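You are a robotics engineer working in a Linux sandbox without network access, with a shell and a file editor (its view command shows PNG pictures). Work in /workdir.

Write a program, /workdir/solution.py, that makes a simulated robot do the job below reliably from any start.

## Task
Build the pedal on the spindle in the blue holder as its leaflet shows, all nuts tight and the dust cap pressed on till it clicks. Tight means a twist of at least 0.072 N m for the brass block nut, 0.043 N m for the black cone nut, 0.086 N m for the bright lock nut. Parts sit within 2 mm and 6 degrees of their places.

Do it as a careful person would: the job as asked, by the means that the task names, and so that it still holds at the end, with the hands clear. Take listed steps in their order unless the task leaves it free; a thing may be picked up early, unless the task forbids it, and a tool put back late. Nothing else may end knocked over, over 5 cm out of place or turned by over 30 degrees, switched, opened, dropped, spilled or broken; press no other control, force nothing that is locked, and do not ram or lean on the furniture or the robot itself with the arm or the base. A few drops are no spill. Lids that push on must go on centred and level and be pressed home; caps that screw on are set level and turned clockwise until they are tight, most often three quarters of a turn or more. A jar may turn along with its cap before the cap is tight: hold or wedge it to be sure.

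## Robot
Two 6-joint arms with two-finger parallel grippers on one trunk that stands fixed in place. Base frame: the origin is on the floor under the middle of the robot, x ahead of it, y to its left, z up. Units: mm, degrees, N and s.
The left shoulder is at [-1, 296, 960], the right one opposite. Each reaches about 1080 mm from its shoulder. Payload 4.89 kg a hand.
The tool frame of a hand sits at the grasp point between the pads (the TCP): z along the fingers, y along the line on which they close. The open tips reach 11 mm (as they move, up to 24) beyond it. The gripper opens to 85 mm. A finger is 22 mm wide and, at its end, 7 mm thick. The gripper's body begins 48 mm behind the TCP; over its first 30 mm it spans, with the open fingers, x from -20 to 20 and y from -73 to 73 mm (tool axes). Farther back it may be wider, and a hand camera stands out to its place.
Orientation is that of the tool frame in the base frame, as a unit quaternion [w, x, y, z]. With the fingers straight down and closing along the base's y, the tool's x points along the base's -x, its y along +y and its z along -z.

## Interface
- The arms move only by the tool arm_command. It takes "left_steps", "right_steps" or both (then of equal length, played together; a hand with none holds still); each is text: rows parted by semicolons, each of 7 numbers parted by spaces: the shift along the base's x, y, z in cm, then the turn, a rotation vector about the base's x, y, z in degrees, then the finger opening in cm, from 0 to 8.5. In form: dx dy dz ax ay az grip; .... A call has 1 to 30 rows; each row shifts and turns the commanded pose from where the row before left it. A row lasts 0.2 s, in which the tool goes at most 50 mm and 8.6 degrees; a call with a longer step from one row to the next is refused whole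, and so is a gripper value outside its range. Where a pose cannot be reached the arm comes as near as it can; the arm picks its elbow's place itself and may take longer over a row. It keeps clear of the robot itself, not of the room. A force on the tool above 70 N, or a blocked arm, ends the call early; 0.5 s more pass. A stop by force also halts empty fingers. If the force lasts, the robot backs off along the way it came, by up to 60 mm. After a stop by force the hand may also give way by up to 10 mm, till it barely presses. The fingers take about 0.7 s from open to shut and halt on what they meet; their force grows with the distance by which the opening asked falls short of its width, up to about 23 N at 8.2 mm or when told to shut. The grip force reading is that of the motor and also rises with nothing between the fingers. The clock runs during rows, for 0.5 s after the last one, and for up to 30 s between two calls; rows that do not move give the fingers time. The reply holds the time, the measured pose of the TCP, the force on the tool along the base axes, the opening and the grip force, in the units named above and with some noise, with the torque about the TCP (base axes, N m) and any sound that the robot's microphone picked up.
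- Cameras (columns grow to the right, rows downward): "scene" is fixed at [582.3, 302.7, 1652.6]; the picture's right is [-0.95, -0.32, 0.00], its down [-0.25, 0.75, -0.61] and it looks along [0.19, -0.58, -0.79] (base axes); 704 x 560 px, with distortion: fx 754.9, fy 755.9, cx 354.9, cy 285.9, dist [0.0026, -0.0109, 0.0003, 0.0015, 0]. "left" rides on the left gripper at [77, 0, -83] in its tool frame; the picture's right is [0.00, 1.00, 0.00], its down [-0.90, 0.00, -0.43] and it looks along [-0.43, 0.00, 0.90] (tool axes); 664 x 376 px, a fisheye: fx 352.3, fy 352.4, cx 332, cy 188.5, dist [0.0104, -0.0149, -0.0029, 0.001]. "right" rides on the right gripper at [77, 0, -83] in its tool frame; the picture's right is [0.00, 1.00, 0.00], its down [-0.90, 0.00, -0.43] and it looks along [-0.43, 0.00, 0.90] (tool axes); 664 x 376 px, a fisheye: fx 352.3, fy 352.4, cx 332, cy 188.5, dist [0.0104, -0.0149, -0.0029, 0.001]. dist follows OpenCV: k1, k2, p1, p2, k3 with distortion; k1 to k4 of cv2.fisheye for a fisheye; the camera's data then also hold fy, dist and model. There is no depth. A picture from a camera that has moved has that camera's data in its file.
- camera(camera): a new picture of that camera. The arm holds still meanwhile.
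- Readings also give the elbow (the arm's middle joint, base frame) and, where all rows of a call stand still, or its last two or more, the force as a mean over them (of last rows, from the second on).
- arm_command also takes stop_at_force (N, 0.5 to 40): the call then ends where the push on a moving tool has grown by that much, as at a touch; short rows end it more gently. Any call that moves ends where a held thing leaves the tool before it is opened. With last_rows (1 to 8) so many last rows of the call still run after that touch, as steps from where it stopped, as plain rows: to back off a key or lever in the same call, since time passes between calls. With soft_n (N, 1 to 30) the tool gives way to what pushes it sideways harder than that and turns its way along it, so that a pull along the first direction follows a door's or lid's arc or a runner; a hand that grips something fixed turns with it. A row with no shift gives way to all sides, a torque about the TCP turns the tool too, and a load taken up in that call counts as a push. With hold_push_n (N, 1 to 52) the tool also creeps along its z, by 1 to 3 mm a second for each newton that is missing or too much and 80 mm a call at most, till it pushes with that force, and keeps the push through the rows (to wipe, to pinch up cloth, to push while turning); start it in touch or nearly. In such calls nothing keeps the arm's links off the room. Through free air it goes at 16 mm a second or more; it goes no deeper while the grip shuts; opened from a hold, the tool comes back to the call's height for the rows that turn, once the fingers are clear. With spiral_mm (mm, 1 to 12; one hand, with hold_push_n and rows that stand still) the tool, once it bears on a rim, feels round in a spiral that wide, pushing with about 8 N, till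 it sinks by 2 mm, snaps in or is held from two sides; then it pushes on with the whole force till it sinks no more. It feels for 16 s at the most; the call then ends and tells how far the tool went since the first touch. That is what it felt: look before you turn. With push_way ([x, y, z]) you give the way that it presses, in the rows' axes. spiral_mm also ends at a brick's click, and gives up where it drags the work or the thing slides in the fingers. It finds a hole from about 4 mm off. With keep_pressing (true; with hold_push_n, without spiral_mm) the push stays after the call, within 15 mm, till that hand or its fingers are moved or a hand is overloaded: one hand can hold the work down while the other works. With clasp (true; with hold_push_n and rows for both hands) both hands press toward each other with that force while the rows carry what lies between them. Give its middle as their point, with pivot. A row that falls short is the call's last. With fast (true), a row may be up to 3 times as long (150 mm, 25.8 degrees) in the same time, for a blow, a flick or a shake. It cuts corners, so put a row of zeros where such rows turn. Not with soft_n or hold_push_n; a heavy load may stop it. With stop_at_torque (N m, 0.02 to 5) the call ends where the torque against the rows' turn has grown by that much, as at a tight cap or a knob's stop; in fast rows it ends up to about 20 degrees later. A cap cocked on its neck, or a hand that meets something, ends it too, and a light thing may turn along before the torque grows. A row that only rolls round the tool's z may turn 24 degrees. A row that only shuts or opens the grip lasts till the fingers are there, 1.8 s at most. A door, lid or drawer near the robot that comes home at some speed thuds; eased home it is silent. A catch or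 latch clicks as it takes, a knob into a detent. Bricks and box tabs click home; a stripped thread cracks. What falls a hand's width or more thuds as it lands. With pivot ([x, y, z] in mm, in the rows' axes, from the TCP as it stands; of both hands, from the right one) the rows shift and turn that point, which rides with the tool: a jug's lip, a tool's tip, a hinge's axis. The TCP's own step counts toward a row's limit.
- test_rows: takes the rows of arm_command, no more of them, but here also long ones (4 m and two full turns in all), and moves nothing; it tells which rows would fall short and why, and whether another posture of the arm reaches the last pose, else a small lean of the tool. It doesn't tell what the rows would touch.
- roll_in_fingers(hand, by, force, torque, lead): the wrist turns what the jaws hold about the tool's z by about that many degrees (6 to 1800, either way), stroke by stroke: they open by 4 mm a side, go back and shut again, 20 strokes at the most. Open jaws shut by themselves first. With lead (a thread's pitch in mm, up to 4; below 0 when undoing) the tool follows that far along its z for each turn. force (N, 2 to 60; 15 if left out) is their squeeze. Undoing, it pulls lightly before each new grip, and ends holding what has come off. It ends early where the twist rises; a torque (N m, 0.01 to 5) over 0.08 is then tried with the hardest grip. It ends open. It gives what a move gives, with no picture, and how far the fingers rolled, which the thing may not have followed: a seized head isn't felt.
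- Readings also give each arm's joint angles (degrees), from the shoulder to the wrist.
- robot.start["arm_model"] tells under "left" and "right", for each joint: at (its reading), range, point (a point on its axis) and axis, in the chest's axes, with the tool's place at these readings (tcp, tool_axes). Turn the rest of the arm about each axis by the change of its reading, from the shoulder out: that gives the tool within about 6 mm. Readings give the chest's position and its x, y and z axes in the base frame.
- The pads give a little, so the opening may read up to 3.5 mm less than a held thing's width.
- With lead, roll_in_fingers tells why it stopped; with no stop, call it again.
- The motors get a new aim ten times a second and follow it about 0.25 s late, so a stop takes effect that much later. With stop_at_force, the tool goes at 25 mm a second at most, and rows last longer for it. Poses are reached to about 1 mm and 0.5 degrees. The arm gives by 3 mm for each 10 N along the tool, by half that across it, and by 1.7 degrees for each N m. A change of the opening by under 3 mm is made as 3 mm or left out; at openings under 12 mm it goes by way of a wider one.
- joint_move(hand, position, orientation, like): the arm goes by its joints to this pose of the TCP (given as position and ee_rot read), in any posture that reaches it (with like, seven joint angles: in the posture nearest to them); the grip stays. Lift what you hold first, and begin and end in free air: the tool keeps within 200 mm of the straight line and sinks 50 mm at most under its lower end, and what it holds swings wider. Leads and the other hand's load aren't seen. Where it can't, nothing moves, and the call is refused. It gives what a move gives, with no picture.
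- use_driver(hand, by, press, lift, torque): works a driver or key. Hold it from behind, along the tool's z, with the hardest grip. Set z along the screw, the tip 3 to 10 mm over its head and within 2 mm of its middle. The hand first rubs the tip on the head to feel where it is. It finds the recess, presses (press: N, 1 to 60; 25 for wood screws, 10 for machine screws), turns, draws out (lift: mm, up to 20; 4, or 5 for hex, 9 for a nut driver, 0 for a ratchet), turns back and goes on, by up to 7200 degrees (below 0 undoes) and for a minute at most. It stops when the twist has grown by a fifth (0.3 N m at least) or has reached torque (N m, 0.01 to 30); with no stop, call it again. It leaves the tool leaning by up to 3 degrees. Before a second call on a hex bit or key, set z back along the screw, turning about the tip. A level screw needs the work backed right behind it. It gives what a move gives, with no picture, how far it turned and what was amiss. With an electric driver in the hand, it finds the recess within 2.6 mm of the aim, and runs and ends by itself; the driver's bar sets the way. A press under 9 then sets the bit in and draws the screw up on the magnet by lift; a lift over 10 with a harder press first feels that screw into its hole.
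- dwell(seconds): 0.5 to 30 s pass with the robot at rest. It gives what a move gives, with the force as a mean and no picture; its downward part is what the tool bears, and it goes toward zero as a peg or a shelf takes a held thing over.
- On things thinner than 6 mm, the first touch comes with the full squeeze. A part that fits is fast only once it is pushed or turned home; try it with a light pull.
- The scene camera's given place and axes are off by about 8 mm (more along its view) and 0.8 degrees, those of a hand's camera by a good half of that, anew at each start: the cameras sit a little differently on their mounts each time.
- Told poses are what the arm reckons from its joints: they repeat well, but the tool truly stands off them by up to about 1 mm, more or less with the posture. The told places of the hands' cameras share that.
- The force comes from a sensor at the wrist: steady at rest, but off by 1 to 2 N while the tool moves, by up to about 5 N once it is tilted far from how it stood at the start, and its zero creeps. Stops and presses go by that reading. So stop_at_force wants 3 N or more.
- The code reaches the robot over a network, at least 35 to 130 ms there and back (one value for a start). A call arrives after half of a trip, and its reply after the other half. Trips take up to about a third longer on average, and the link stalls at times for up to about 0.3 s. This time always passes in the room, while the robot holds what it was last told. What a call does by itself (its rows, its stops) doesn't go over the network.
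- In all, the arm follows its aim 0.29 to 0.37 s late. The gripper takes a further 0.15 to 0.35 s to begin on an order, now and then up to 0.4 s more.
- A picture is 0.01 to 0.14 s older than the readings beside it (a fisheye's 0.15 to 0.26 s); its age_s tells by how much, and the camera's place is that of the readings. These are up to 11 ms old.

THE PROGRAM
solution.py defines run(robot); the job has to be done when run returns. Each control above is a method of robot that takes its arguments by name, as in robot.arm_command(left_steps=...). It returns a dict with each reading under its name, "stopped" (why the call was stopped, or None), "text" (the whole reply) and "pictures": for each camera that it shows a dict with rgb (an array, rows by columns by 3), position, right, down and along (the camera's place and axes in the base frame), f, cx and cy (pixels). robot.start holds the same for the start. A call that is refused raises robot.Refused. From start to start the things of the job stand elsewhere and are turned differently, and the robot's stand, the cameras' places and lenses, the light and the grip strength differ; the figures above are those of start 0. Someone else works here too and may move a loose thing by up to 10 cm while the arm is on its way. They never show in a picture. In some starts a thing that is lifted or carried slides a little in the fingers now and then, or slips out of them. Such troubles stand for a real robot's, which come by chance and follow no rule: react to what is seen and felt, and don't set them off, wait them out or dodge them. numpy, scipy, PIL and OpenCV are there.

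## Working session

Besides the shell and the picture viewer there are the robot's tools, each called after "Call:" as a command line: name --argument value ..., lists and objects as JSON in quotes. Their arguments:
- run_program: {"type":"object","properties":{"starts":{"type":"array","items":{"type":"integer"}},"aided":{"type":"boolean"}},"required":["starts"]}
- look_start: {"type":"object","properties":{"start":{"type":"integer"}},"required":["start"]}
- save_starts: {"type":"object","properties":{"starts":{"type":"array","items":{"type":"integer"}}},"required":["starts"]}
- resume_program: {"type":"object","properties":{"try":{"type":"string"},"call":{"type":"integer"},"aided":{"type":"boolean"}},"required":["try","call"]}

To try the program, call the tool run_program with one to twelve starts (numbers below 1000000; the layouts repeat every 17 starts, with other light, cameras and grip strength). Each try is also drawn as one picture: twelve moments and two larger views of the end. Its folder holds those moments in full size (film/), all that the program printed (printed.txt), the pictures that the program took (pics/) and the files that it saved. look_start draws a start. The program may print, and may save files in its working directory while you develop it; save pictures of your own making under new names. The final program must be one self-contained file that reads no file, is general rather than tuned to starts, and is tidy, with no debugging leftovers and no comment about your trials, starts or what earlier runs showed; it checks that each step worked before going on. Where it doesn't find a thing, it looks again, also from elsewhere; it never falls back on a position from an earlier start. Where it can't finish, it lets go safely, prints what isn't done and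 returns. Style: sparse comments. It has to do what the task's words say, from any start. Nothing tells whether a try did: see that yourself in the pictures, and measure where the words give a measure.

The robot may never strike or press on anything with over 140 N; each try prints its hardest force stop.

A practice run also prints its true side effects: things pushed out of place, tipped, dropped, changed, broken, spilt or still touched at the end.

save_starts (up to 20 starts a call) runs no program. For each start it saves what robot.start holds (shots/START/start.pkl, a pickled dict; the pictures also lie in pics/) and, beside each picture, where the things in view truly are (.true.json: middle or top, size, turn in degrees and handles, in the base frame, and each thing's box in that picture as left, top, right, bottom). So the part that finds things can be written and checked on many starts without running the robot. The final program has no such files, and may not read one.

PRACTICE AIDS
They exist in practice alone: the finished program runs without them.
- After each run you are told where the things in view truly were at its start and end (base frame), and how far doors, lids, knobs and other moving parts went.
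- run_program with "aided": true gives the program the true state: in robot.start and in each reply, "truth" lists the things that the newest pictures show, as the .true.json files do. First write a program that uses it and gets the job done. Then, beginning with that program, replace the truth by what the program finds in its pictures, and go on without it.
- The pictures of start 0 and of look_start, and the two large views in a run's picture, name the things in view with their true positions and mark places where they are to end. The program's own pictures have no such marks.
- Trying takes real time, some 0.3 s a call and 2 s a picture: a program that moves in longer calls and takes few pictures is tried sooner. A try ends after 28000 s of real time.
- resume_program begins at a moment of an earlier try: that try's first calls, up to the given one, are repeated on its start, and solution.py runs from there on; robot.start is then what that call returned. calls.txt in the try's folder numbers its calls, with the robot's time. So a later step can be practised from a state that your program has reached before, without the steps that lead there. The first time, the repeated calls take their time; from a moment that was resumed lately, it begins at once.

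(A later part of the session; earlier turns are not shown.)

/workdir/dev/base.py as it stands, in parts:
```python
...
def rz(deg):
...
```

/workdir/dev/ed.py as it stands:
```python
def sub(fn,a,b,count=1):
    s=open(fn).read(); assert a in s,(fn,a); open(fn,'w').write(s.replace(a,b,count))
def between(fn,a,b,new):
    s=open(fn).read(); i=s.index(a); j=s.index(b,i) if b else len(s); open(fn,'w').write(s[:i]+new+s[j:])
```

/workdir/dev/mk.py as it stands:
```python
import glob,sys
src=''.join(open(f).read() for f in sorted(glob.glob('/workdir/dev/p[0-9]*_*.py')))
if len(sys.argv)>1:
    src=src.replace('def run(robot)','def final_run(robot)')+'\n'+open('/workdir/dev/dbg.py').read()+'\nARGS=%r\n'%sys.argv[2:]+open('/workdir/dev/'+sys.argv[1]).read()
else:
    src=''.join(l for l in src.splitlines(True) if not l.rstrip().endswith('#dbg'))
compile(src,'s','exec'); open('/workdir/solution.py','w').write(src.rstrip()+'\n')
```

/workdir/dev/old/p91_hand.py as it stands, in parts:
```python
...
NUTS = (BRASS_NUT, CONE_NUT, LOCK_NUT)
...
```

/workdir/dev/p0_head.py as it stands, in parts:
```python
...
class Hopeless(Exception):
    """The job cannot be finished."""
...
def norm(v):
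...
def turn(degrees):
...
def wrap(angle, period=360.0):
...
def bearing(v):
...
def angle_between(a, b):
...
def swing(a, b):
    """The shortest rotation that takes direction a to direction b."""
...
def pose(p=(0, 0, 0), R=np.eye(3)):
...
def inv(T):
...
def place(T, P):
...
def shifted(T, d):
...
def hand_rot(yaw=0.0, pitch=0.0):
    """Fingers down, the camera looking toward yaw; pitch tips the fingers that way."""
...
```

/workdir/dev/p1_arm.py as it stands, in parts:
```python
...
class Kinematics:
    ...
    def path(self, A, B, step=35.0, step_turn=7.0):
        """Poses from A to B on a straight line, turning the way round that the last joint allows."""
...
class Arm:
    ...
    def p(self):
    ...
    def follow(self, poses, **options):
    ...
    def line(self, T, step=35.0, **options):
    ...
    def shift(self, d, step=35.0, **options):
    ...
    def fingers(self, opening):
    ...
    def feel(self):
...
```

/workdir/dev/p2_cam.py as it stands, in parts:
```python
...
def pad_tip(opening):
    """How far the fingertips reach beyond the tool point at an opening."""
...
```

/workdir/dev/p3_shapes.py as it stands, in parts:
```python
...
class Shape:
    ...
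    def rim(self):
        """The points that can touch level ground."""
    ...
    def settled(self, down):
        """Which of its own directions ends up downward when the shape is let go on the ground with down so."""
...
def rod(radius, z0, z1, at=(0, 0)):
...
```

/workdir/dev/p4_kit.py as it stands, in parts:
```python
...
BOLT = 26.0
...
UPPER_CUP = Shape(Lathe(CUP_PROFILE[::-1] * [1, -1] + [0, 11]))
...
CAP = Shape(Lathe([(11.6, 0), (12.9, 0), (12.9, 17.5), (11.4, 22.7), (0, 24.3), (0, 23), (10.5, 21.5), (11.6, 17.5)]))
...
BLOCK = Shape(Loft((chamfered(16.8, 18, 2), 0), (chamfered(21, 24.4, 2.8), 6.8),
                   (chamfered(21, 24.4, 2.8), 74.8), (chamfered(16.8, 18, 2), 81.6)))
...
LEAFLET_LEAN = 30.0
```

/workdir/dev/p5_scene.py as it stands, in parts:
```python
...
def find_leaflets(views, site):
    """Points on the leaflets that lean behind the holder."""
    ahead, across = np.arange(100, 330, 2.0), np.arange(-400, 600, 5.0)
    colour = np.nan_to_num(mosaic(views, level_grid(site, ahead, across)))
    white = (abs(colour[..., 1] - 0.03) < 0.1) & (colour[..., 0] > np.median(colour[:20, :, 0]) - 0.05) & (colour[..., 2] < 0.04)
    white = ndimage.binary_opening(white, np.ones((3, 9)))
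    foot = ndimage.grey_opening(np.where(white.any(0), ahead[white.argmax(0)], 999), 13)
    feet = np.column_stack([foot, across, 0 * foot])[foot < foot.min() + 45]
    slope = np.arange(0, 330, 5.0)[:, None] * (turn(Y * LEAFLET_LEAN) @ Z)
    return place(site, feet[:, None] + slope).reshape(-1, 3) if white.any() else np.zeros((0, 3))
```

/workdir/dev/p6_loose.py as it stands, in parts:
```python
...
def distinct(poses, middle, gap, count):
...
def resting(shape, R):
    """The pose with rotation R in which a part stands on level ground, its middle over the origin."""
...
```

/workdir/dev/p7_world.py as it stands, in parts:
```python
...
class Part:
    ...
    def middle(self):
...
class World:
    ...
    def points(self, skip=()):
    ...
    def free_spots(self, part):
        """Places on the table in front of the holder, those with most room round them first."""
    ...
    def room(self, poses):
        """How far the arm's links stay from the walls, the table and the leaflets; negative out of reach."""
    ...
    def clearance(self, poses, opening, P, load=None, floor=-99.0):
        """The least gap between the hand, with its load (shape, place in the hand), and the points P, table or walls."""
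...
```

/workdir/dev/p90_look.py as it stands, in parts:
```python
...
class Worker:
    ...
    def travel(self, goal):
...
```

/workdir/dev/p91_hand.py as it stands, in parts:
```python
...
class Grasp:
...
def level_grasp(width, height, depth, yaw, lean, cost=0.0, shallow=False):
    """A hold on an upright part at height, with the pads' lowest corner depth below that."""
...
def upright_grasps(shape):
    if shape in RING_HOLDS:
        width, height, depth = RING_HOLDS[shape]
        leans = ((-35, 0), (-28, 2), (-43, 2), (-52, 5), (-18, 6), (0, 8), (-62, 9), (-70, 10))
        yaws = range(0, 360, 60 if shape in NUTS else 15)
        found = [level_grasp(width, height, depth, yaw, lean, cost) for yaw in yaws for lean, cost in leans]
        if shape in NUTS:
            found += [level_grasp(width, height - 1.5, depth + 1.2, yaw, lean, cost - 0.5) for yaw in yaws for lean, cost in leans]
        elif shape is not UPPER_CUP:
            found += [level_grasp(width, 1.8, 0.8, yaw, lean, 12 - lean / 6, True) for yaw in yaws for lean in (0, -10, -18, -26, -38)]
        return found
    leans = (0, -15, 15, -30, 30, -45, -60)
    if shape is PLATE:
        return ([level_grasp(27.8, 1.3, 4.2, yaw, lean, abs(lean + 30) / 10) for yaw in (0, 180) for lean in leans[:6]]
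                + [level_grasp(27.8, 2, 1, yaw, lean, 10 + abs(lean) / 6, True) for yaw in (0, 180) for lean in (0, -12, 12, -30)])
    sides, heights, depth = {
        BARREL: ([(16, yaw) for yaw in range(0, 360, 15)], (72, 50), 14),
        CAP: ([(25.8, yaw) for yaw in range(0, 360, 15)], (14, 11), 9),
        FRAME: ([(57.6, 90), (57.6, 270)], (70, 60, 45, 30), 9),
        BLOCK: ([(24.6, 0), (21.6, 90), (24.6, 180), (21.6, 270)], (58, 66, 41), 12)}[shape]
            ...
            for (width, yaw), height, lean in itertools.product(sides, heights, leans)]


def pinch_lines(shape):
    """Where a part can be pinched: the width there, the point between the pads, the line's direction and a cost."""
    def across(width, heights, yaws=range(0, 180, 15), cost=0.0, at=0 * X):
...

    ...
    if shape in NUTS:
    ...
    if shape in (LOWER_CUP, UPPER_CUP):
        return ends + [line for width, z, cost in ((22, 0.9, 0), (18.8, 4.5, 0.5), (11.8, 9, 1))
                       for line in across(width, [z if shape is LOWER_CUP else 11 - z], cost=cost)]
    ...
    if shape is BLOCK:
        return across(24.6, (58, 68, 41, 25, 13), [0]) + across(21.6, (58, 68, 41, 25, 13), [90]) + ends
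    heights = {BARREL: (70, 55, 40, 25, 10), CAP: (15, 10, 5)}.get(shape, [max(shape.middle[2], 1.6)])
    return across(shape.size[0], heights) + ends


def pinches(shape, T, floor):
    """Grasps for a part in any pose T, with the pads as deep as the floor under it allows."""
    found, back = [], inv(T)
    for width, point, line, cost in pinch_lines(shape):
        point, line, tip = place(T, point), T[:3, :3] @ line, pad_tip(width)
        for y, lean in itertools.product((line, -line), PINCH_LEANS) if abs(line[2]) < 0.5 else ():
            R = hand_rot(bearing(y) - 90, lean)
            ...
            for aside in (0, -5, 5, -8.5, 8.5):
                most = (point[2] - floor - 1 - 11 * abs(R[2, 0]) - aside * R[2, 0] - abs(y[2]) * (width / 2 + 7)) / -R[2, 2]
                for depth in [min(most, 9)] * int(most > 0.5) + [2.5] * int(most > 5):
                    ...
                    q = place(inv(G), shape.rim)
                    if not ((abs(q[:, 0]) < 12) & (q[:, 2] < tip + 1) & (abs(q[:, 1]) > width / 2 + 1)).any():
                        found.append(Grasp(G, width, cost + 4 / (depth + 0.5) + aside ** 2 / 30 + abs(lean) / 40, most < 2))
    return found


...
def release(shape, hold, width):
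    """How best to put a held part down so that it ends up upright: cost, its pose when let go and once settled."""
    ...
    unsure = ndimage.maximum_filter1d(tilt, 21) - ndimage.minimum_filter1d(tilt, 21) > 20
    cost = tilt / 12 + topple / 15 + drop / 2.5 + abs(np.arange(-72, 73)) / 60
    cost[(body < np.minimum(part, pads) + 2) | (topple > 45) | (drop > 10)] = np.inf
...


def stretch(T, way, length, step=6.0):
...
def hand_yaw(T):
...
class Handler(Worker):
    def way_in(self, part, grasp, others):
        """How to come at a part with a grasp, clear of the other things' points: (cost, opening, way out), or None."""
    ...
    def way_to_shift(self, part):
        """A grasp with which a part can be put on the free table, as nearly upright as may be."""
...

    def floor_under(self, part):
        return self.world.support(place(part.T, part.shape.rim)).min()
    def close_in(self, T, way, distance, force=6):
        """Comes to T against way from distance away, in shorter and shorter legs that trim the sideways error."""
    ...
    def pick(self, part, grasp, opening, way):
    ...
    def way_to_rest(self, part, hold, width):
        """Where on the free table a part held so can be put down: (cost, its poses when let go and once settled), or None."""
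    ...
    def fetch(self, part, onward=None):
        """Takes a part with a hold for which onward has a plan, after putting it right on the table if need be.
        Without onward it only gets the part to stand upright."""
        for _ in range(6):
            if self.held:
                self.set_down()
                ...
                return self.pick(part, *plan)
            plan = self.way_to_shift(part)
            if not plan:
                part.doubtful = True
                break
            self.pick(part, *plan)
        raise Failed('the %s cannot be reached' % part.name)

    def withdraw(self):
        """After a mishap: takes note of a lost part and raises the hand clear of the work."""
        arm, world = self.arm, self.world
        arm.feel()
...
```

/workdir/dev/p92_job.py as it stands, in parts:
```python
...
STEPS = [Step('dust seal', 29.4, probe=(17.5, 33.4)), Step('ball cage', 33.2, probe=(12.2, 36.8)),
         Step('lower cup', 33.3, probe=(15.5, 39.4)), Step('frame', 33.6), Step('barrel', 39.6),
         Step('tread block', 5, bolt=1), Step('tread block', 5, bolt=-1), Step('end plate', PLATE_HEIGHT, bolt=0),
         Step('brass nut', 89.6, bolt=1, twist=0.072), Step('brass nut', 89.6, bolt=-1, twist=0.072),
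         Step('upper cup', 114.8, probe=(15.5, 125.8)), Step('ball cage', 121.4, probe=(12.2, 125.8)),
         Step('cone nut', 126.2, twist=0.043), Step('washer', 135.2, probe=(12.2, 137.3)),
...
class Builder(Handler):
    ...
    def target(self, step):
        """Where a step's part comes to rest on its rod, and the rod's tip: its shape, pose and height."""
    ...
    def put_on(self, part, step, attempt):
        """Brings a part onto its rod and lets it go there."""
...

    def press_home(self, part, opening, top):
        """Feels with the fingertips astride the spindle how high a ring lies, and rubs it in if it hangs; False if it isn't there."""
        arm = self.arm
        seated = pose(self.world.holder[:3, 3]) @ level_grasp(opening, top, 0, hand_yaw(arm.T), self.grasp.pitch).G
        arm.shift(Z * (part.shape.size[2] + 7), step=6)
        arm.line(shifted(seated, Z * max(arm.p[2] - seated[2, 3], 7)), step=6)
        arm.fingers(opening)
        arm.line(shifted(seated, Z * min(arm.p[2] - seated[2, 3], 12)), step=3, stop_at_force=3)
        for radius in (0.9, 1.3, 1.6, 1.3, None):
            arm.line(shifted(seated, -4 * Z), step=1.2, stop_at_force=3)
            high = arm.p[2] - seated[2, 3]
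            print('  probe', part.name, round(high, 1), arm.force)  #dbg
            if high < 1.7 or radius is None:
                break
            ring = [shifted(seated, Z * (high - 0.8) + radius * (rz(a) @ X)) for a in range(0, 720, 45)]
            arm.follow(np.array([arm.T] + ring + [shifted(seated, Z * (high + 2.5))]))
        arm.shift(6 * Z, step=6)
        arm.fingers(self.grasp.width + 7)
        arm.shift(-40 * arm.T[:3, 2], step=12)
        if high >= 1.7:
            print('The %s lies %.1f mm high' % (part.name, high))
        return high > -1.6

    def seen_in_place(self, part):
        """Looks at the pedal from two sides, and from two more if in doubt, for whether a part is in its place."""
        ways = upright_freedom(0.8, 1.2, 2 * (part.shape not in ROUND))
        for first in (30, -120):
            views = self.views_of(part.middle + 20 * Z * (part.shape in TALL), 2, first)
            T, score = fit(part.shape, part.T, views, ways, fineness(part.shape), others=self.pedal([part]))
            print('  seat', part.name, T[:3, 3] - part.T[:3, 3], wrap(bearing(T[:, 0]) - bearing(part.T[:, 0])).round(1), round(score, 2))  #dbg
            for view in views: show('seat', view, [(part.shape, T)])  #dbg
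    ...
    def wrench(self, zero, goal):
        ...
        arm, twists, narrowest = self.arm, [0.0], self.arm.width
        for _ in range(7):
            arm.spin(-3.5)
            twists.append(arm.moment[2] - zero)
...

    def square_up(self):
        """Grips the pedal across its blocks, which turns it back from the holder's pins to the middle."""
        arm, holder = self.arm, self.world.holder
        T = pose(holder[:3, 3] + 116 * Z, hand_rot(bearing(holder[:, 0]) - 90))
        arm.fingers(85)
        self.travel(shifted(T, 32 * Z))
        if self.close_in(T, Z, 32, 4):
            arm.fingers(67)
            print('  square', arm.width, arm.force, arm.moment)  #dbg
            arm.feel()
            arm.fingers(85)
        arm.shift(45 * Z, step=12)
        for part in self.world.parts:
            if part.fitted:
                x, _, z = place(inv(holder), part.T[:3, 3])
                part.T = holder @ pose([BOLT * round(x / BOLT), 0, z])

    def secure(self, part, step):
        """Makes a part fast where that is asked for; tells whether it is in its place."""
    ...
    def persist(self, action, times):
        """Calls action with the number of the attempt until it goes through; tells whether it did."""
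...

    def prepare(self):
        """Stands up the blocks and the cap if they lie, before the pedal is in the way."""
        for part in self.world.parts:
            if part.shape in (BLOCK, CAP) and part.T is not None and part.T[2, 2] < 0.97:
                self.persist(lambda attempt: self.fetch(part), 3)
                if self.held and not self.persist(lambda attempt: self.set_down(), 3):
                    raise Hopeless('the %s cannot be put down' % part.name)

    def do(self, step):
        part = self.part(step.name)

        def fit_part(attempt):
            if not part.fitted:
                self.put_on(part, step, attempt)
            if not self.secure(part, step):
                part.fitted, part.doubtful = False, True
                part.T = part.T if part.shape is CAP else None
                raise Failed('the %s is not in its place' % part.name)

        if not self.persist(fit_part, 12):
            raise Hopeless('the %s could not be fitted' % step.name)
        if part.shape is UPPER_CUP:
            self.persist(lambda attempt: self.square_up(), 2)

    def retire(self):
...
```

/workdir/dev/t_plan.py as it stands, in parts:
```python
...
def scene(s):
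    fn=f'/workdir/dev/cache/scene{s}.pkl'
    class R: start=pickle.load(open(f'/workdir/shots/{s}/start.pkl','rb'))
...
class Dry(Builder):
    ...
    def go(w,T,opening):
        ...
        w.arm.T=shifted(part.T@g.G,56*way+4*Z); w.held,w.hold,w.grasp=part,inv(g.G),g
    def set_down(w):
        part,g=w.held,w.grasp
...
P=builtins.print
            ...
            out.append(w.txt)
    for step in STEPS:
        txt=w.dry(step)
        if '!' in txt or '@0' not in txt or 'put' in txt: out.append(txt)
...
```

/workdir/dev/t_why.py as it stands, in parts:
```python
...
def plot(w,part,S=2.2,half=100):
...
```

```bash
cd /workdir/dev; cat > /tmp/e.py <<'E'
import sys; sys.path.insert(0,'/workdir/dev')
from ed import *
f='p91_hand.py'
sub(f,"""        found = [level_grasp(width, height, depth, yaw, lean, cost) for yaw in yaws for lean, cost in leans]
""","""        reach = min(depth, height - 0.9) if shape in NUTS else depth
        found = [level_grasp(width, height, reach, yaw, lean, cost) for yaw in yaws for lean, cost in leans]
""")
sub(f,"cost = tilt / 12 + topple","cost = tilt / 6 + topple")
f='p92_job.py'
between(f,"    def press_home(","    def seen_in_place(",'''    def press_home(self, part, opening, top):
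        """Feels with the fingertips astride the spindle how high a ring lies, and rubs it in if it hangs; False if it isn't there."""
        arm, there = self.arm, False
        if norm((arm.p - part.middle)[:2]) > 25 or self.grasp not in upright_grasps(part.shape):
            self.grasp = min(upright_grasps(part.shape), key=lambda grasp: grasp.cost + abs(wrap(hand_yaw(grasp.G) - 90)))
            arm.fingers(self.grasp.width + 7)
            self.travel(shifted(pose(part.T[:3, 3]) @ self.grasp.G, 20 * Z))
        else:
            arm.shift(Z * (part.shape.size[2] + 7), step=6)
        seated = pose(self.world.holder[:3, 3]) @ level_grasp(opening, top, 0, hand_yaw(arm.T), self.grasp.pitch).G
        arm.line(shifted(seated, Z * max(arm.p[2] - seated[2, 3], 7)), step=6)
        arm.fingers(opening)
        arm.line(shifted(seated, Z * min(arm.p[2] - seated[2, 3], 12)), step=3, stop_at_force=3)
        for radius in (0.9, 1.3, 1.6, 1.3, None):
            arm.line(shifted(seated, -4 * Z), step=1.2, stop_at_force=3)
            high = arm.p[2] - seated[2, 3]
            there |= high > -1.6 or arm.width > opening + 1.5
            print('  probe', part.name, round(high, 1), arm.force, arm.width)  #dbg
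            if high < 1.7 or radius is None:
                break
            ring = [shifted(seated, Z * (high - 0.8) + radius * (rz(a) @ X)) for a in range(0, 720, 45)]
            arm.follow(np.array([arm.T] + ring + [shifted(seated, Z * (high + 2.5))]))
        arm.shift(6 * Z, step=6)
        arm.fingers(self.grasp.width + 7)
        arm.shift(-40 * arm.T[:3, 2], step=12)
        if high >= 1.7:
            print('The %s lies %.1f mm high' % (part.name, high))
        return there

''')
between(f,"    def square_up(","    def secure(",'''    def square_up(self):
        """Pinches one block from both sides, which turns the pedal back from the holder's pins to the middle."""
        arm, holder = self.arm, self.world.holder
        T = pose(place(holder, [-BOLT - 3, 0, 103 + pad_tip(24)]), hand_rot(bearing(holder[:, 0])))
        arm.fingers(42)
        self.travel(shifted(T, 32 * Z))
        if self.close_in(T, Z, 32, 4):
            arm.fingers(20)
            arm.feel()
            print('  square', arm.width, arm.force, arm.moment, arm.p - T[:3, 3])  #dbg
            arm.fingers(42)
        arm.shift(45 * Z, step=12)
        for part in self.world.parts:
            if part.fitted:
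                x, _, z = place(inv(holder), part.T[:3, 3])
                part.T = holder @ pose([BOLT * round(x / BOLT), 0, z])

''')
sub(f,"""            if not part.fitted:
                self.put_on(part, step, attempt)
            if not self.secure(part, step):
""","""            try:
                if not part.fitted:
                    self.put_on(part, step, attempt)
            except Lost:
                # A part that is nowhere on the bench may have dropped onto its rod.
                part.T, part.fitted = self.target(step)[0], True
                if self.secure(part, step):
                    return
                part.T, part.fitted = None, False
                raise
            if not self.secure(part, step):
""")
E
python /tmp/e.py; python mk.py x3.py start cap; (timeout 500 python t_mc.py 0 0 400 0,7,31,11 > /tmp/a.txt 2>&1 &) ; timeout 560 python t_plan.py > /tmp/b.txt 2>&1; cut -c1-260 /tmp/a.txt; cut -c1-400 /tmp/b.txt; grep -n "GOOD" dv.py base.py
```

```text
0 L 15 step 10 [ -53. -166.   14.] 24s cup@179 [170 w18.8 x5 d2 l10] put179>179^0 [169 w18.8 x5 d2 l10] put179>179^0 [169 w18.8 x5 d2 l10] put179>179^0 [169 w18.8 x5 d2 l10] put179>179^0 [169 w18.8 x5 d2 l10] put179>179^0 [169 w18.8 x5 d2 l10] !NONE
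7 L 16 step 10 [-119. -141.   14.] 19s cup@179 [170 w18.8 x5 d2 l10] put179>179^0 [169 w18.8 x5 d2 l10] put179>179^0 [169 w18.8 x5 d2 l10] put179>179^0 [169 w18.8 x5 d2 l10] put179>179^0 [169 w18.8 x5 d2 l10] put179>179^0 [-170 w18.8 x-5 d2 l10] !NONE
31 L 9 step 14 [  27. -283.   15.] 6s nut@89 [29 w13.8 x-8 d2 l60] put22>0^0 [-35 w12 x-9 d1 l35]
11 L 1 step 2 [ -45. -137.   14.] 28s cup@179 [-180 w22 x0 d-2 l0] put126>125^0 [65 w22 x-9 d4 l60] put42>0^0 [-38 w22 x-8 d3 l38]
0 36s pre tread block [121 w24.6 x15 d18 l48] put179>179^-0 | block@0 [-34 w21.6 x-10 d-5 l35] put0>0^0 [0 w24.6 x0 d-5 l0]
1 94s pre tread block !NONE | block@87 [145 w81.6 x0 d5 l35] put90>90^0 [179 w81.6 x-0 d9 l1] put90>89^0 [179 w81.6 x-0 d9 l0] put90>89^0 [-179 w81.6 x0 d9 l0] put90>89^0 [179 w81.6 x-0 d9 l0] put90>89^0 [-180 w81.6 x0 d9 l0] !NONE
2 49s 
4 37s frame@91 [31 w57.6 x-11 d7 l60]
5 49s pre tread block [41 w24.6 x-15 d14 l48] put0>0^0 | frame@69 [59 w57.6 x9 d4 l13] put0>0^0 [0 w57.6 x0 d-11 l0]
7 34s 
8 64s pre tread block [111 w21.6 x16 d9 l22] put179>179^0 | frame@89 [-67 w5.6 x-0 d2 l24] put0>0^0 [0 w57.6 x0 d-11 l0]
9 40s 
10 32s 
11 43s 
14 48s pre tread block [-137 w24.6 x-17 d15 l48] put179>179^0 | frame@94 [59 w57.6 x-13 d5 l36] put1>0^0 [0 w57.6 x0 d-11 l0]
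15 31s pre tread block [61 w24.6 x0 d9 l22] put1>0^-0 | pre dust cap [-89 w25.8 x-3 d9 l0] put23>0^0
dv.py:63:GOOD=(0,1,2,4,5,7,8,9,10,11,14,15,16)
```

```bash
cd /workdir/dev; cat > t_b.py <<'E'
from t_plan import *
from t_why import plot
builtins.print=lambda *a,**k: None
w=scene(15); world=w.world
part=w.part('upper cup'); part.T=shifted(resting(UPPER_CUP,turn(180*X)),world.free_spots(part)[0])
gs=pinches(part.shape,part.T,w.floor_under(part))
o=sorted([(g.cost+release(part.shape,inv(g.G),g.width)[0],i) for i,g in enumerate(gs)])
P(len(gs)); seen_=set()
for c,i in o:
    g=gs[i]; r=release(part.shape,inv(g.G),g.width); key=(g.width,round(angle_between((part.T@g.G)[:3,2],-Z)),round(angle_between(r[2][:3,2],Z)))
    if key in seen_: continue
    seen_.add(key); P(round(c,1),round(g.cost,1),key,round(angle_between(r[1][:3,2],Z)))
for t in range(40,180,10): P(t,angle_between(UPPER_CUP.settled(turn(X*t)@-Z),-Z).round(),end='; ')
w=scene(1); world=w.world
part=[p for p in world.parts if p.shape is BLOCK and p.T[2,2]<.9][0]
P(place(inv(world.site),part.middle),(world.site[:3,:3].T@part.T[:3,:3]).round(2)); cv2.imwrite('/workdir/pics/m.png',plot(w,part,2.5))
E
python t_b.py
```

```text
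48
35.0 4.8 (18.8, 10, 180) 180
40 0.0; 50 55.0; 60 54.0; 70 55.0; 80 55.0; 90 55.0; 100 54.0; 110 54.0; 120 180.0; 130 180.0; 140 180.0; 150 180.0; 160 180.0; 170 180.0; [53.4   1.03 13.81] [[ 0.08  1.   -0.03]
 [-0.05 -0.03 -1.  ]
 [-1.    0.08  0.04]]
```

View /workdir/pics/m.png

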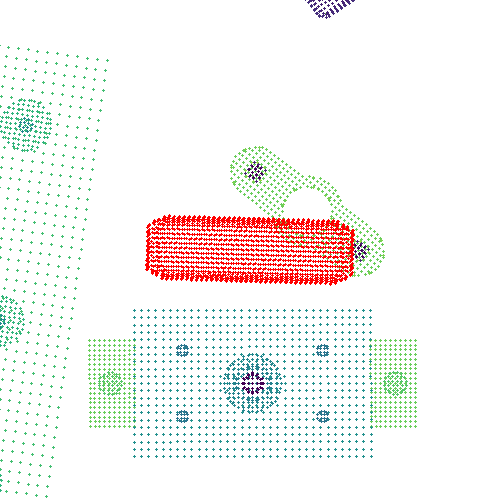

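```bash
cd /workdir; grep -n -m22 "" runs/028_start18/printed.txt | cut -c1-200; grep -n "choose\|== \|set \|Trying" runs/028_start18/printed.txt | head -24 | cut -c1-200; sed -n '/^def grasps/,/^def /p' dev/old/v4/p91_hand.py | head -50
```

```text
1:  touch True 740.8 0.0 [-0.2 -0.5  0. ]
2:  missing tread block [([834.0, -396.0, 781.0], 0.58), ([727.0, -363.0, 755.0], 0.59), ([683.0, -137.0, 770.0], 0.26), ([722.0, -341.0, 782.0], 0.28), ([726.0, -381.0, 762.0], 0.38)]
3:  missing dust cap [([677.0, -140.0, 762.0], 0.73), ([673.0, -366.0, 761.0], 0.31), ([887.0, -70.0, 757.0], 0.22), ([751.0, -375.0, 757.0], 0.35)]
4:  missing frame [([743.0, -386.0, 791.0], 0.57), ([715.0, -72.0, 777.0], 0.35), ([721.0, -73.0, 769.0], 0.3), ([858.0, -212.0, 769.0], 0.42)]
5:CK survey call 77 92.1
6:  inspect tread block [ 727.6  -363.32  754.53] [ 0.12 -0.31 -0.13] tilt 87.0 [0.55] 0.55
7:  choose tread block None
8:  choose tread block None
9:Trying again: the tread block cannot be reached
10:  inspect tread block [ 727.52 -363.18  754.4 ] [-0.08  0.14 -0.13] tilt 86.9 [0.53] 0.53
11:  choose tread block None
12:  choose tread block None
13:Trying again: the tread block cannot be reached
14:  inspect tread block [ 727.57 -363.33  754.51] [ 0.06 -0.16  0.11] tilt 87.0 [0.56] 0.56
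15:  choose tread block None
16:  choose tread block None
17:Trying again: the tread block cannot be reached
18:CK prep call 105 206.4
19:== seal
20:  choose dust seal (0.8, (22, 2, 4, 0, -35), 85, 32, array([0., 0., 1.]))
21:  pre dust seal [-0.3  -1.04  0.  ] 0.62
22:  width 20.7 22 [-0.47  0.01 -0.09] [ 0.08 -2.13  0.75]
7:  choose tread block None
8:  choose tread block None
9:Trying again: the tread block cannot be reached
11:  choose tread block None
12:  choose tread block None
13:Trying again: the tread block cannot be reached
15:  choose tread block None
16:  choose tread block None
17:Trying again: the tread block cannot be reached
19:== seal
20:  choose dust seal (0.8, (22, 2, 4, 0, -35), 85, 32, array([0., 0., 1.]))
28:== cage
29:  choose ball cage (1.0, (16.4, 1.8, 4, 0, -35), 85, 26.4, array([0., 0., 1.]))
37:== cup
38:  choose lower cup (1.0, (22, 0.9, 4, 0, -35), 85, 32, array([0., 0., 1.]))
46:== frame
48:  choose frame (1.5, (57.6, 70, 9, 0, 0), 143, 67.6, array([0., 0., 1.]))
56:== barrel
57:  choose barrel (0.6, (16, 72, 14, 0, -15), 97, 26, array([0., 0., 1.]))
65:== block1
67:  choose tread block (6.9, (24.6, 68, 6, 90, -60), 88, 34.6, array([0., 0., 1.]))
75:== block2
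77:  choose tread block (0.5, (24.6, 58, 12, 0, 0), 36, 34.6, array([0., 0., 1.]))
87:== plate
def grasps(shape):
    if shape in RING_HOLDS:
        return ring_grasps(shape)
    leans = (0, -15, 15, -30, 30, -45, 45, -60, 60)
    if shape is PLATE:
        return ([Grasp(27.8, 1.3, 4.2, yaw, lean, abs(lean + 30) / 10) for yaw in (0, 180) for lean in leans[:7]]
                + [Grasp(width, 2, 1, yaw, lean, cost + abs(lean) / 6, shallow=True) for lean in (0, -12, 12, -30)
                   for width, yaw, cost in ((27.8, 0, 10), (27.8, 180, 10), (72, 90, 20), (72, 270, 20))])
    sides, heights, depth, lying_heights, lying_depths = {
        BARREL: ([(16, yaw) for yaw in range(0, 360, 15)], (72, 50), 14, (70, 55, 40, 25, 10), (6.5,)),
        CAP: ([(25.8, yaw) for yaw in range(0, 360, 15)], (14, 11), 9, (11, 15, 19), (9, 6)),
        FRAME: ([(57.6, 90), (57.6, 270)], (70, 60, 45, 30), 9, (60, 70, 45, 33, 24), (9, 7, 5.5, 4, 2)),
        BLOCK: ([(24.6, 0), (21.6, 90), (24.6, 180), (21.6, 270)], (58, 66, 41), 12, (58, 68, 41, 25, 13), (10, 6))}[shape]
    found = [Grasp(width, height, depth, yaw, lean, abs(lean + 10 * (shape is BARREL)) / 10 + abs(height - heights[0]) / 15)
             for (width, yaw), height, lean in itertools.product(sides, heights, leans)]
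    for (width, yaw), height, d, rest, lean in itertools.product(sides, lying_heights, lying_depths, (-90, 90), leans):
        if shape not in ROUND or yaw % 180 == 0:
            found.append(Grasp(width, height, d, yaw, lean, abs(rest + lean) / 10 + abs(height - lying_heights[0]) / 15 + 10 / d, rest, d < 3))
    if shape is CAP:
        found += [Grasp(width, 9, 7, yaw, lean, 20, 180) for width, yaw in sides for lean in (-45, -35, 35, 0)]
    width, middle, depth = {FRAME: (2.6, 3.7, -3), CAP: (23, 11.5, 4)}.get(shape, (shape.size[2], shape.middle[2], 1 if shape is BARREL else 3))
    for roll, yaw in itertools.product(range(0, 360, 15), (0, 180)):
        if shape is not FRAME or abs(wrap(roll, 180)) < 40:
            found.append(Grasp(width, 0, depth, yaw, 0, 20))
            found[-1].G, found[-1].kind = pose(middle * Z, rz(roll) @ turn(90 * X)) @ found[-1].G, (width, middle, depth, roll, yaw)
    return found


@functools.cache
def hull_of(shape):
```

```bash
cd /workdir/dev; cat > /tmp/e.py <<'E'
import sys; sys.path.insert(0,'/workdir/dev')
from ed import *
f='p91_hand.py'
sub(f,"(18.8, 4.5, 0.5), (11.8, 9, 1))","(18.8, 5, 0.5), (11.8, 9.8, 1))")
sub(f,"""        return across(24.6, (58, 68, 41, 25, 13), [0]) + across(21.6, (58, 68, 41, 25, 13), [90]) + ends
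""","""        return ends + [line for width, yaw in ((24.6, 0), (21.6, 90)) for edge in (0, 6, -6)
                       for line in across(width, (58, 68, 41, 25, 13), [yaw], abs(edge) / 2, rz(yaw) @ X * edge)]
""")
sub(f,"""    found, back = [], inv(T)
    for width, point, line, cost in pinch_lines(shape):
        point, line, tip = place(T, point), T[:3, :3] @ line, pad_tip(width)
""","""    found, back, rim = [], inv(T), place(T, shape.rim)
    for width, point, line, cost in pinch_lines(shape):
        point, line, tip = place(T, point), T[:3, :3] @ line, pad_tip(width)
        ledges = (abs((rim - point) @ line) > width / 2 + 1) & (rim[:, 2] < point[2]) & (norm(np.cross(rim - point, line)) < 12)
        ground = rim[ledges, 2].max(initial=floor)
""")
sub(f,"most = (point[2] - floor - 1 -","most = (point[2] - ground - 1 -")
sub(f,"(q[:, 2] < tip + 1) &","(q[:, 2] < tip + 0.5) &")
sub(f,"abs(lean) / 40, most < 2))","abs(lean) / 40, most < 2 and ground == floor))")
E
python /tmp/e.py; cat >> t_b.py <<'E'
w.__class__=Dry
for step in STEPS[:5]:
    p=w.part(step.name); p.T=w.target(step)[0]; p.fitted=True
t0=time.time(); P(w.dry(STEPS[5],part),time.time()-t0)
E
python t_b.py
```

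```text
820
19.1 7.8 (11.8, 72, 53) 81
19.1 7.8 (11.8, 72, 54) 81
19.2 7.8 (11.8, 72, 55) 81
19.3 7.5 (11.8, 60, 53) 89
19.3 6.9 (11.8, 48, 53) 97
19.3 7.5 (11.8, 60, 54) 89
19.4 6.9 (11.8, 48, 54) 97
19.5 7.5 (11.8, 60, 55) 89
19.5 6.9 (11.8, 48, 55) 97
20.1 6.2 (11.8, 35, 54) 99
20.2 6.2 (11.8, 35, 53) 97
20.3 6.2 (11.8, 35, 55) 98
20.5 8.1 (18.8, 48, 53) 97
20.5 6.6 (18.8, 35, 54) 99
20.5 8.1 (18.8, 48, 54) 97
20.6 6.6 (18.8, 35, 53) 97
20.6 8.1 (18.8, 48, 55) 97
20.7 6.6 (18.8, 35, 55) 98
20.8 5.6 (11.8, 22, 54) 99
20.8 5.6 (11.8, 22, 53) 97
20.9 5.6 (18.8, 22, 54) 98
20.9 5.6 (18.8, 22, 53) 97
20.9 5.6 (11.8, 22, 55) 98
21.0 5.6 (18.8, 22, 55) 98
32.0 2.0 (18.8, 0, 180) 180
32.2 2.3 (11.8, 0, 180) 180
34.1 3.9 (11.8, 10, 180) 180
34.1 4.0 (18.8, 10, 180) 180
36.0 5.6 (18.8, 22, 180) 180
36.0 5.6 (11.8, 22, 180) 180
36.8 6.2 (11.8, 35, 180) 180
37.2 6.6 (18.8, 35, 180) 180
40 0.0; 50 55.0; 60 54.0; 70 55.0; 80 55.0; 90 55.0; 100 54.0; 110 54.0; 120 180.0; 130 180.0; 140 180.0; 150 180.0; 160 180.0; 170 180.0; [53.4   1.03 13.81] [[ 0.08  1.   -0.03]
 [-0.05 -0.03 -1.  ]
 [-1.    0.08  0.04]]
block@87 !NONE 77.90518045425415
```

```bash
cd /workdir/dev; cat > t_b.py <<'E'
from t_plan import *
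from t_why import plot
import collections
builtins.print=lambda *a,**k: None
w=scene(1); world=w.world
part=[p for p in world.parts if p.shape is BLOCK and p.T[2,2]<.9][0]
for step in STEPS[:5]:
    p=w.part(step.name); p.T=w.target(step)[0]; p.fitted=True
for T0 in (part.T, shifted(resting(BLOCK,swing(part.T[:3,0],-Z)@part.T[:3,:3]),[*part.middle[:2],world.table])):
  part.T=T0
  others=world.points([part]); others=others[norm(others-part.middle)<340]
  gs=pinches(BLOCK,part.T,w.floor_under(part)); why=collections.Counter(); ok=[]
  for g in gs:
    T=part.T@g.G
    if world.room(T)<0: why['room']+=1
    elif world.clearance(T,g.width+4,others[:0])<.3: why['table']+=1
    elif world.clearance(T,g.width+4,others)<.3: why['things']+=1
    elif not w.way_in(part,g,others): why['way']+=1; 
    else: why['ok']+=1; ok.append((g.width,round(g.pitch),round(g.cost,1),round(release(BLOCK,inv(g.G),g.width)[0],1),bool(w.way_to_rest(part,inv(g.G),g.width))))
  P(why,ok[:30])
E
python t_b.py
```

```text
Counter({'things': 2023, 'room': 530, 'table': 227}) []
Counter({'things': 1775, 'room': 435, 'table': 184}) []
```

```bash
cd /workdir/dev; sed -n 65,74p ../runs/028_start18/printed.txt | cut -c1-200; cat >> t_b.py <<'E'
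  cl=[(round(float(world.clearance(part.T@g.G,g.width+4,others)),1),g.width,round(g.pitch),round(angle_between((part.T@g.G)[:3,2],-Z)),place(inv(world.site),place(part.T@g.G,[0,0,pad_tip(g.width)])).round().tolist(),round(float(world.room(part.T@g.G)))) for g in gs]
  P(*sorted(cl)[::-1][:8],sep='\n')
E
python t_b.py
```

```text
== block1
  inspect tread block [ 736.94 -364.22  751.4 ] [ 9.37 -0.88 -3.1 ] tilt 89.8 [0.49] 0.49
  choose tread block (6.9, (24.6, 68, 6, 90, -60), 88, 34.6, array([0., 0., 1.]))
  pre tread block [-0.18 -0.02  0.  ] 0.65
  width 24.1 24.6 [-0.13  0.88 -0.32] [-1.26 -2.31  1.01]
  inhand [0.42 0.04 0.  ] [-1.1 -0. ] 0.55 [ 2.77  0.08 -1.85] [1.9 0. ] 0.63
  rod 28 [0.12 0.72] 0.5
  lower 38.9 end 38.6 [0.76 0.  ] [-0.1  1.4  0.1]
  seat tread block [ 0.39 -0.02  0.12] -0.3 0.53
CK block1 call 301 577.3
Counter({'things': 2023, 'room': 530, 'table': 227}) []
(6.5, 81.6, -170, 10, [61.0, 1.0, 10.0], -99)
(6.5, 81.6, -170, 10, [58.0, 1.0, 10.0], -99)
(2.7, 81.6, -170, 10, [53.0, 1.0, 11.0], -99)
(2.5, 81.6, -170, 10, [60.0, 0.0, 5.0], -99)
(2.5, 81.6, -170, 10, [57.0, 1.0, 5.0], -99)
(1.6, 81.6, -170, 10, [52.0, 1.0, 5.0], -99)
(0.9, 81.6, -158, 22, [57.0, 1.0, 10.0], -99)
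(0.9, 81.6, -158, 22, [52.0, 1.0, 11.0], -99)
Counter({'things': 1775, 'room': 435, 'table': 184}) []
(2.2, 81.6, 100, 10, [61.0, 1.0, 7.0], -99)
(2.2, 81.6, 100, 10, [58.0, 1.0, 7.0], -99)
(2.2, 81.6, 100, 10, [53.0, 1.0, 8.0], -99)
(0.4, 81.6, 100, 10, [61.0, 1.0, 3.0], -99)
(0.1, 81.6, 100, 10, [57.0, 1.0, 3.0], -99)
(0.1, 81.6, 100, 10, [52.0, 1.0, 3.0], -99)
(-0.2, 81.6, 68, 22, [60.0, 1.0, 5.0], 92)
(-1.1, 24.6, 125, 35, [54.0, 34.0, 10.0], 118)
```

```bash
cd /workdir; ls runs/028_start25 | head -30; ls runs/028_start25/film; ls runs/028_start25/*.png | head -3
```

```text
calls.txt
ck_survey.n
ck_survey.pkl
film
film.png
log.txt
ov_001.png
ov_002.png
pics
printed.txt
solution.py
00_0s.png
01_17s.png
02_39s.png
03_60s.png
04_78s.png
05_113s.png
06_142s.png
07_169s.png
08_205s.png
09_244s.png
10_306s.png
11_345s.png
runs/028_start25/film.png
runs/028_start25/ov_001.png
runs/028_start25/ov_002.png
```

View /workdir/runs/028_start25/film/11_345s.png

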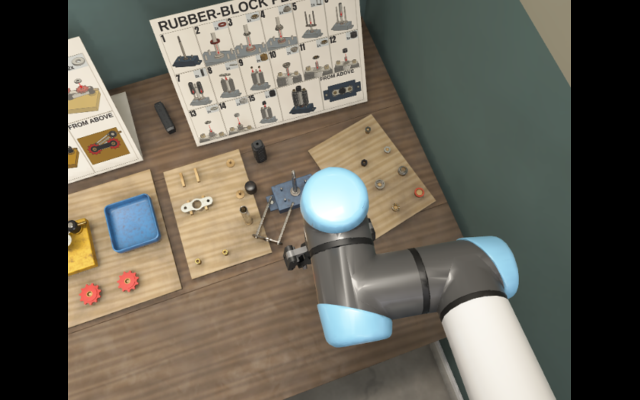

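```bash
cd /workdir/dev; cat > /tmp/e.py <<'E'
import sys; sys.path.insert(0,'/workdir/dev')
from ed import *
f='p5_scene.py'
between(f,"    feet = np.column_stack([foot,",None,'''    stands = foot < min(foot.min() + 45, 999)
    feet, ends = np.column_stack([foot, across, 0 * foot]), stands & ~ndimage.binary_erosion(stands)
    slope = np.arange(0, 330, 5.0)[:, None] * (turn(Y * LEAFLET_LEAN) @ Z)
    side = np.array([(x, 0, z) for x, _, top in slope[::2] for z in np.arange(3, top, 6)])
    return place(site, np.vstack([(feet[which, None] + face).reshape(-1, 3) for which, face in ((stands, slope), (ends, side))]))


''')
sub(f,'"""Points on the leaflets that lean behind the holder."""','"""Points on the faces and ends of the wedge-shaped leaflets behind the holder."""')
f='p91_hand.py'
sub(f,"    def floor_under(self, part):",'''    def way_to_drag(self, part):
        """How to draw a hemmed-in part into the open with the shut fingertips on its top: the hand's pose, way in and shift."""
        world, skin, P = self.world, place(part.T, part.shape.skin), self.world.points([part])
        P = P[norm(P - part.middle) < 340]
        low, high = skin[:, 2].min(), skin[:, 2].max()
        obstacles, ways = cKDTree(P[P[:, 2] > low + 1]), []
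        for heading in range(0, 360, 30) if high - low < 30 else ():
            way = world.site[:3, :3] @ rz(heading) @ X
            gaps = [obstacles.query(skin + d * way)[0].min() for d in range(0, 41, 4)]
            if min(gaps) > min(gaps[0], 2) - 0.7 and gaps[-1] > gaps[0]:
                ways.append((gaps[-1], way))
        for _, way in sorted(ways, key=lambda found: -found[0]):
            tops = skin[skin[:, 2] > high - 0.8]
            tops = [T[:3, 3] for T in distinct(map(pose, tops[np.argsort(norm(tops - part.middle - 2 * way))]), 0 * Z, 2.5, 12)]
            for top, lean, yaw in itertools.product(tops, (0, 20, 40, 52, 61), bearing(-way) + np.array([0, 30, -30, 60, -60, 90, -90, 180])):
                T = pose(top, hand_rot(yaw, lean)) @ pose([11 * (lean > 0), 0, -pad_tip(0)])
                for back in (Z, -T[:3, 2]):
                    path = np.concatenate([stretch(T, back, 40), stretch(T, way, 40), stretch(shifted(T, 40 * way), Z, 30)])
                    if world.room(path).min() >= 0 and world.clearance(path, 0, P, floor=0.8) >= 0.8:
                        return T, back, 40 * way
        return None

    def drag(self, part, T, way, shift):
        arm, part.doubtful = self.arm, True
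        arm.fingers(0)
        self.travel(shifted(T, 40 * way))
        self.close_in(shifted(T, 3 * Z), way, 37)
        touched = arm.shift(-6 * Z, step=0.8, stop_at_force=3)
        print('  drag', part.name, bool(touched), arm.p - T[:3, 3], shift, angle_between(T[:3, 2], -Z))  #dbg
        if touched and abs(arm.p[2] - T[2, 3]) < 2.5:
            arm.shift(shift, step=3, hold_push_n=4, push_way=[0, 0, -1])
            part.T = shifted(part.T, shift)
            part.T = shifted(part.T, Z * (self.floor_under(part) - place(part.T, part.shape.rim)[:, 2].min()))
            way = Z
        arm.shift(30 * way, step=10)

    def floor_under(self, part):''')
sub(f,"""            plan = self.way_to_shift(part)
            if not plan:
                part.doubtful = True
                break
            self.pick(part, *plan)
""","""            plan = self.way_to_shift(part)
            if plan:
                self.pick(part, *plan)
                continue
            plan = onward and self.way_to_drag(part)
            if not plan:
                part.doubtful = True
                break
            self.drag(part, *plan)
""")
sub(f,"        for _ in range(6):\n            if self.held:","        for _ in range(7):\n            if self.held:")
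f='p92_job.py'
between(f,"    def prepare(","    def do(",'''    def prepare(self):
        """Stands up the blocks and the cap if they lie, before the pedal is in the way."""
        lies = lambda part: part.T is not None and part.T[2, 2] < 0.97
        for part in self.world.parts:
            if part.shape in (BLOCK, CAP) and lies(part) and self.way_to_shift(part):
                self.persist(lambda attempt: self.fetch(part), 3)
                if self.held and not self.persist(lambda attempt: self.set_down(), 3):
                    raise Hopeless('the %s cannot be put down' % part.name)
        self.world.parts.sort(key=lambda part: not lies(part))

''')
f='t_plan.py'
sub(f,"    def set_down(w):",'''    def drag(w,part,T,way,shift):
        w.txt+=' DRAG l%.0f'%angle_between(T[:3,2],-Z); w.go(shifted(T,40*way),0); part.T=shifted(part.T,shift); part.doubtful=True
        part.T=shifted(part.T,Z*(w.floor_under(part)-place(part.T,part.shape.rim)[:,2].min())); w.arm.T=shifted(T,shift+30*Z)
    def set_down(w):''')
sub(f,"    for step in STEPS:\n        txt=w.dry","    w.world.parts.sort(key=lambda p:p.T[2,2]>.97)\n    for step in STEPS:\n        txt=w.dry")
E
python /tmp/e.py; rm cache/scene*.pkl; (timeout 570 python t_mc.py 0 0 500 0,15,37,55,62,63,69 > /tmp/a.txt 2>&1 &) ; timeout 570 python t_plan.py 1 8 16 > /tmp/b.txt 2>&1; sleep 5; cut -c1-260 /tmp/a.txt; cut -c1-400 /tmp/b.txt
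```

```text
0 L 15 step 10 [ -53. -166.   14.] 17s cup@179 [131 w11.8 x-12 d-2 l48] put96>54^0 [44 w22 x3 d-1 l10] put0>0^0 [-35 w22 x-10 d-1 l35] d4
15 L 16 step 11 [ 18. -13.  27.] 72s cage@0 DRAG l20 [-26 w16.4 x-10 d0 l26] d5
1 119s pre tread block !NONE | block@87 DRAG l0 [32 w24.6 x4 d-12 l60] d2
8 52s pre tread block [111 w21.6 x16 d9 l22] put179>179^0 | frame@89 [-67 w5.6 x-0 d2 l24] put0>0^0 [0 w57.6 x0 d-11 l0]
16 33s frame@98 [-88 w57.6 x-15 d3 l11] put16>14^0 [-4 w57.6 x-1 d-1 l10]
```

```bash
cd /workdir/dev; while pgrep -f t_mc.py >/dev/null; do sleep 5; done; cut -c1-260 /tmp/a.txt; python mk.py x3.py start cap
```

```text
0 L 15 step 10 [ -53. -166.   14.] 17s cup@179 [131 w11.8 x-12 d-2 l48] put96>54^0 [44 w22 x3 d-1 l10] put0>0^0 [-35 w22 x-10 d-1 l35] d4
15 L 16 step 11 [ 18. -13.  27.] 72s cage@0 DRAG l20 [-26 w16.4 x-10 d0 l26] d5
37 L 2 step 11 [-49. -11.   2.] 139s cage@0 !NONE
55 L 16 step 13 [-42. -21.   1.] 125s washer@0 !NONE
62 L 7 step 9 [-18.   8.  29.] 46s nut@0 DRAG l20 [-35 w11 x-8 d2 l35]
63 L 7 step 8 [-41.  -2.   6.] 35s nut@89 DRAG l20 [-89 w12.65 x-7 d5 l0] put26>0^0 [-34 w11 x-8 d2 l35]
69 L 0 step 9 [-19.  17.  29.] 48s nut@0 DRAG l20 [-34 w11 x-8 d2 l35]
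```

```bash
cd /workdir; python dev/mont.py pics/m.png 2 1 n pics/mc_037.png pics/mc_055.png
```

```text
(no output)
```

View /workdir/pics/m.png

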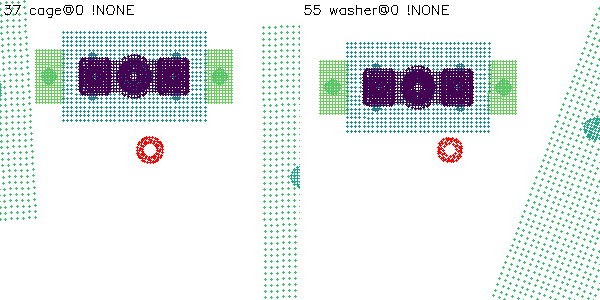

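```bash
cd /workdir/dev; cat > /tmp/e.py <<'E'
import sys; sys.path.insert(0,'/workdir/dev')
from ed import *
f='p91_hand.py'
between(f,"            for top, lean, yaw in itertools.product(tops,","                for back in (Z, -T","""            for top, lean, yaw in itertools.product(tops, (0, -25, 25, -42, 42, -52, -61), (0, 30, -30, 60, -60, 90, -90, 180)):
                T = pose(top, hand_rot(bearing(way) + yaw + 180 * (lean > 0), lean)) @ pose([-11 * np.sign(lean), 0, -pad_tip(0)])
""")
E
python /tmp/e.py; (timeout 400 python t_mc.py 0 0 500 37,62 > /tmp/a.txt 2>&1 &) ; timeout 400 python t_mc.py 0 0 500 55,15 > /tmp/b.txt 2>&1; while pgrep -f t_mc.py >/dev/null; do sleep 2; done; cut -c1-260 /tmp/a.txt /tmp/b.txt;  python mk.py x3.py start cap
```

```text
37 L 2 step 11 [-49. -11.   2.] 51s cage@0 DRAG l25 [0 w16.4 x0 d1 l0] d5
62 L 7 step 9 [-18.   8.  29.] 52s nut@0 DRAG l61 [-35 w11 x-8 d2 l35]
55 L 16 step 13 [-42. -21.   1.] 54s washer@0 DRAG l52 [0 w15.8 x0 d-0 l0]
15 L 16 step 11 [ 18. -13.  27.] 178s cage@0 !NONE
```

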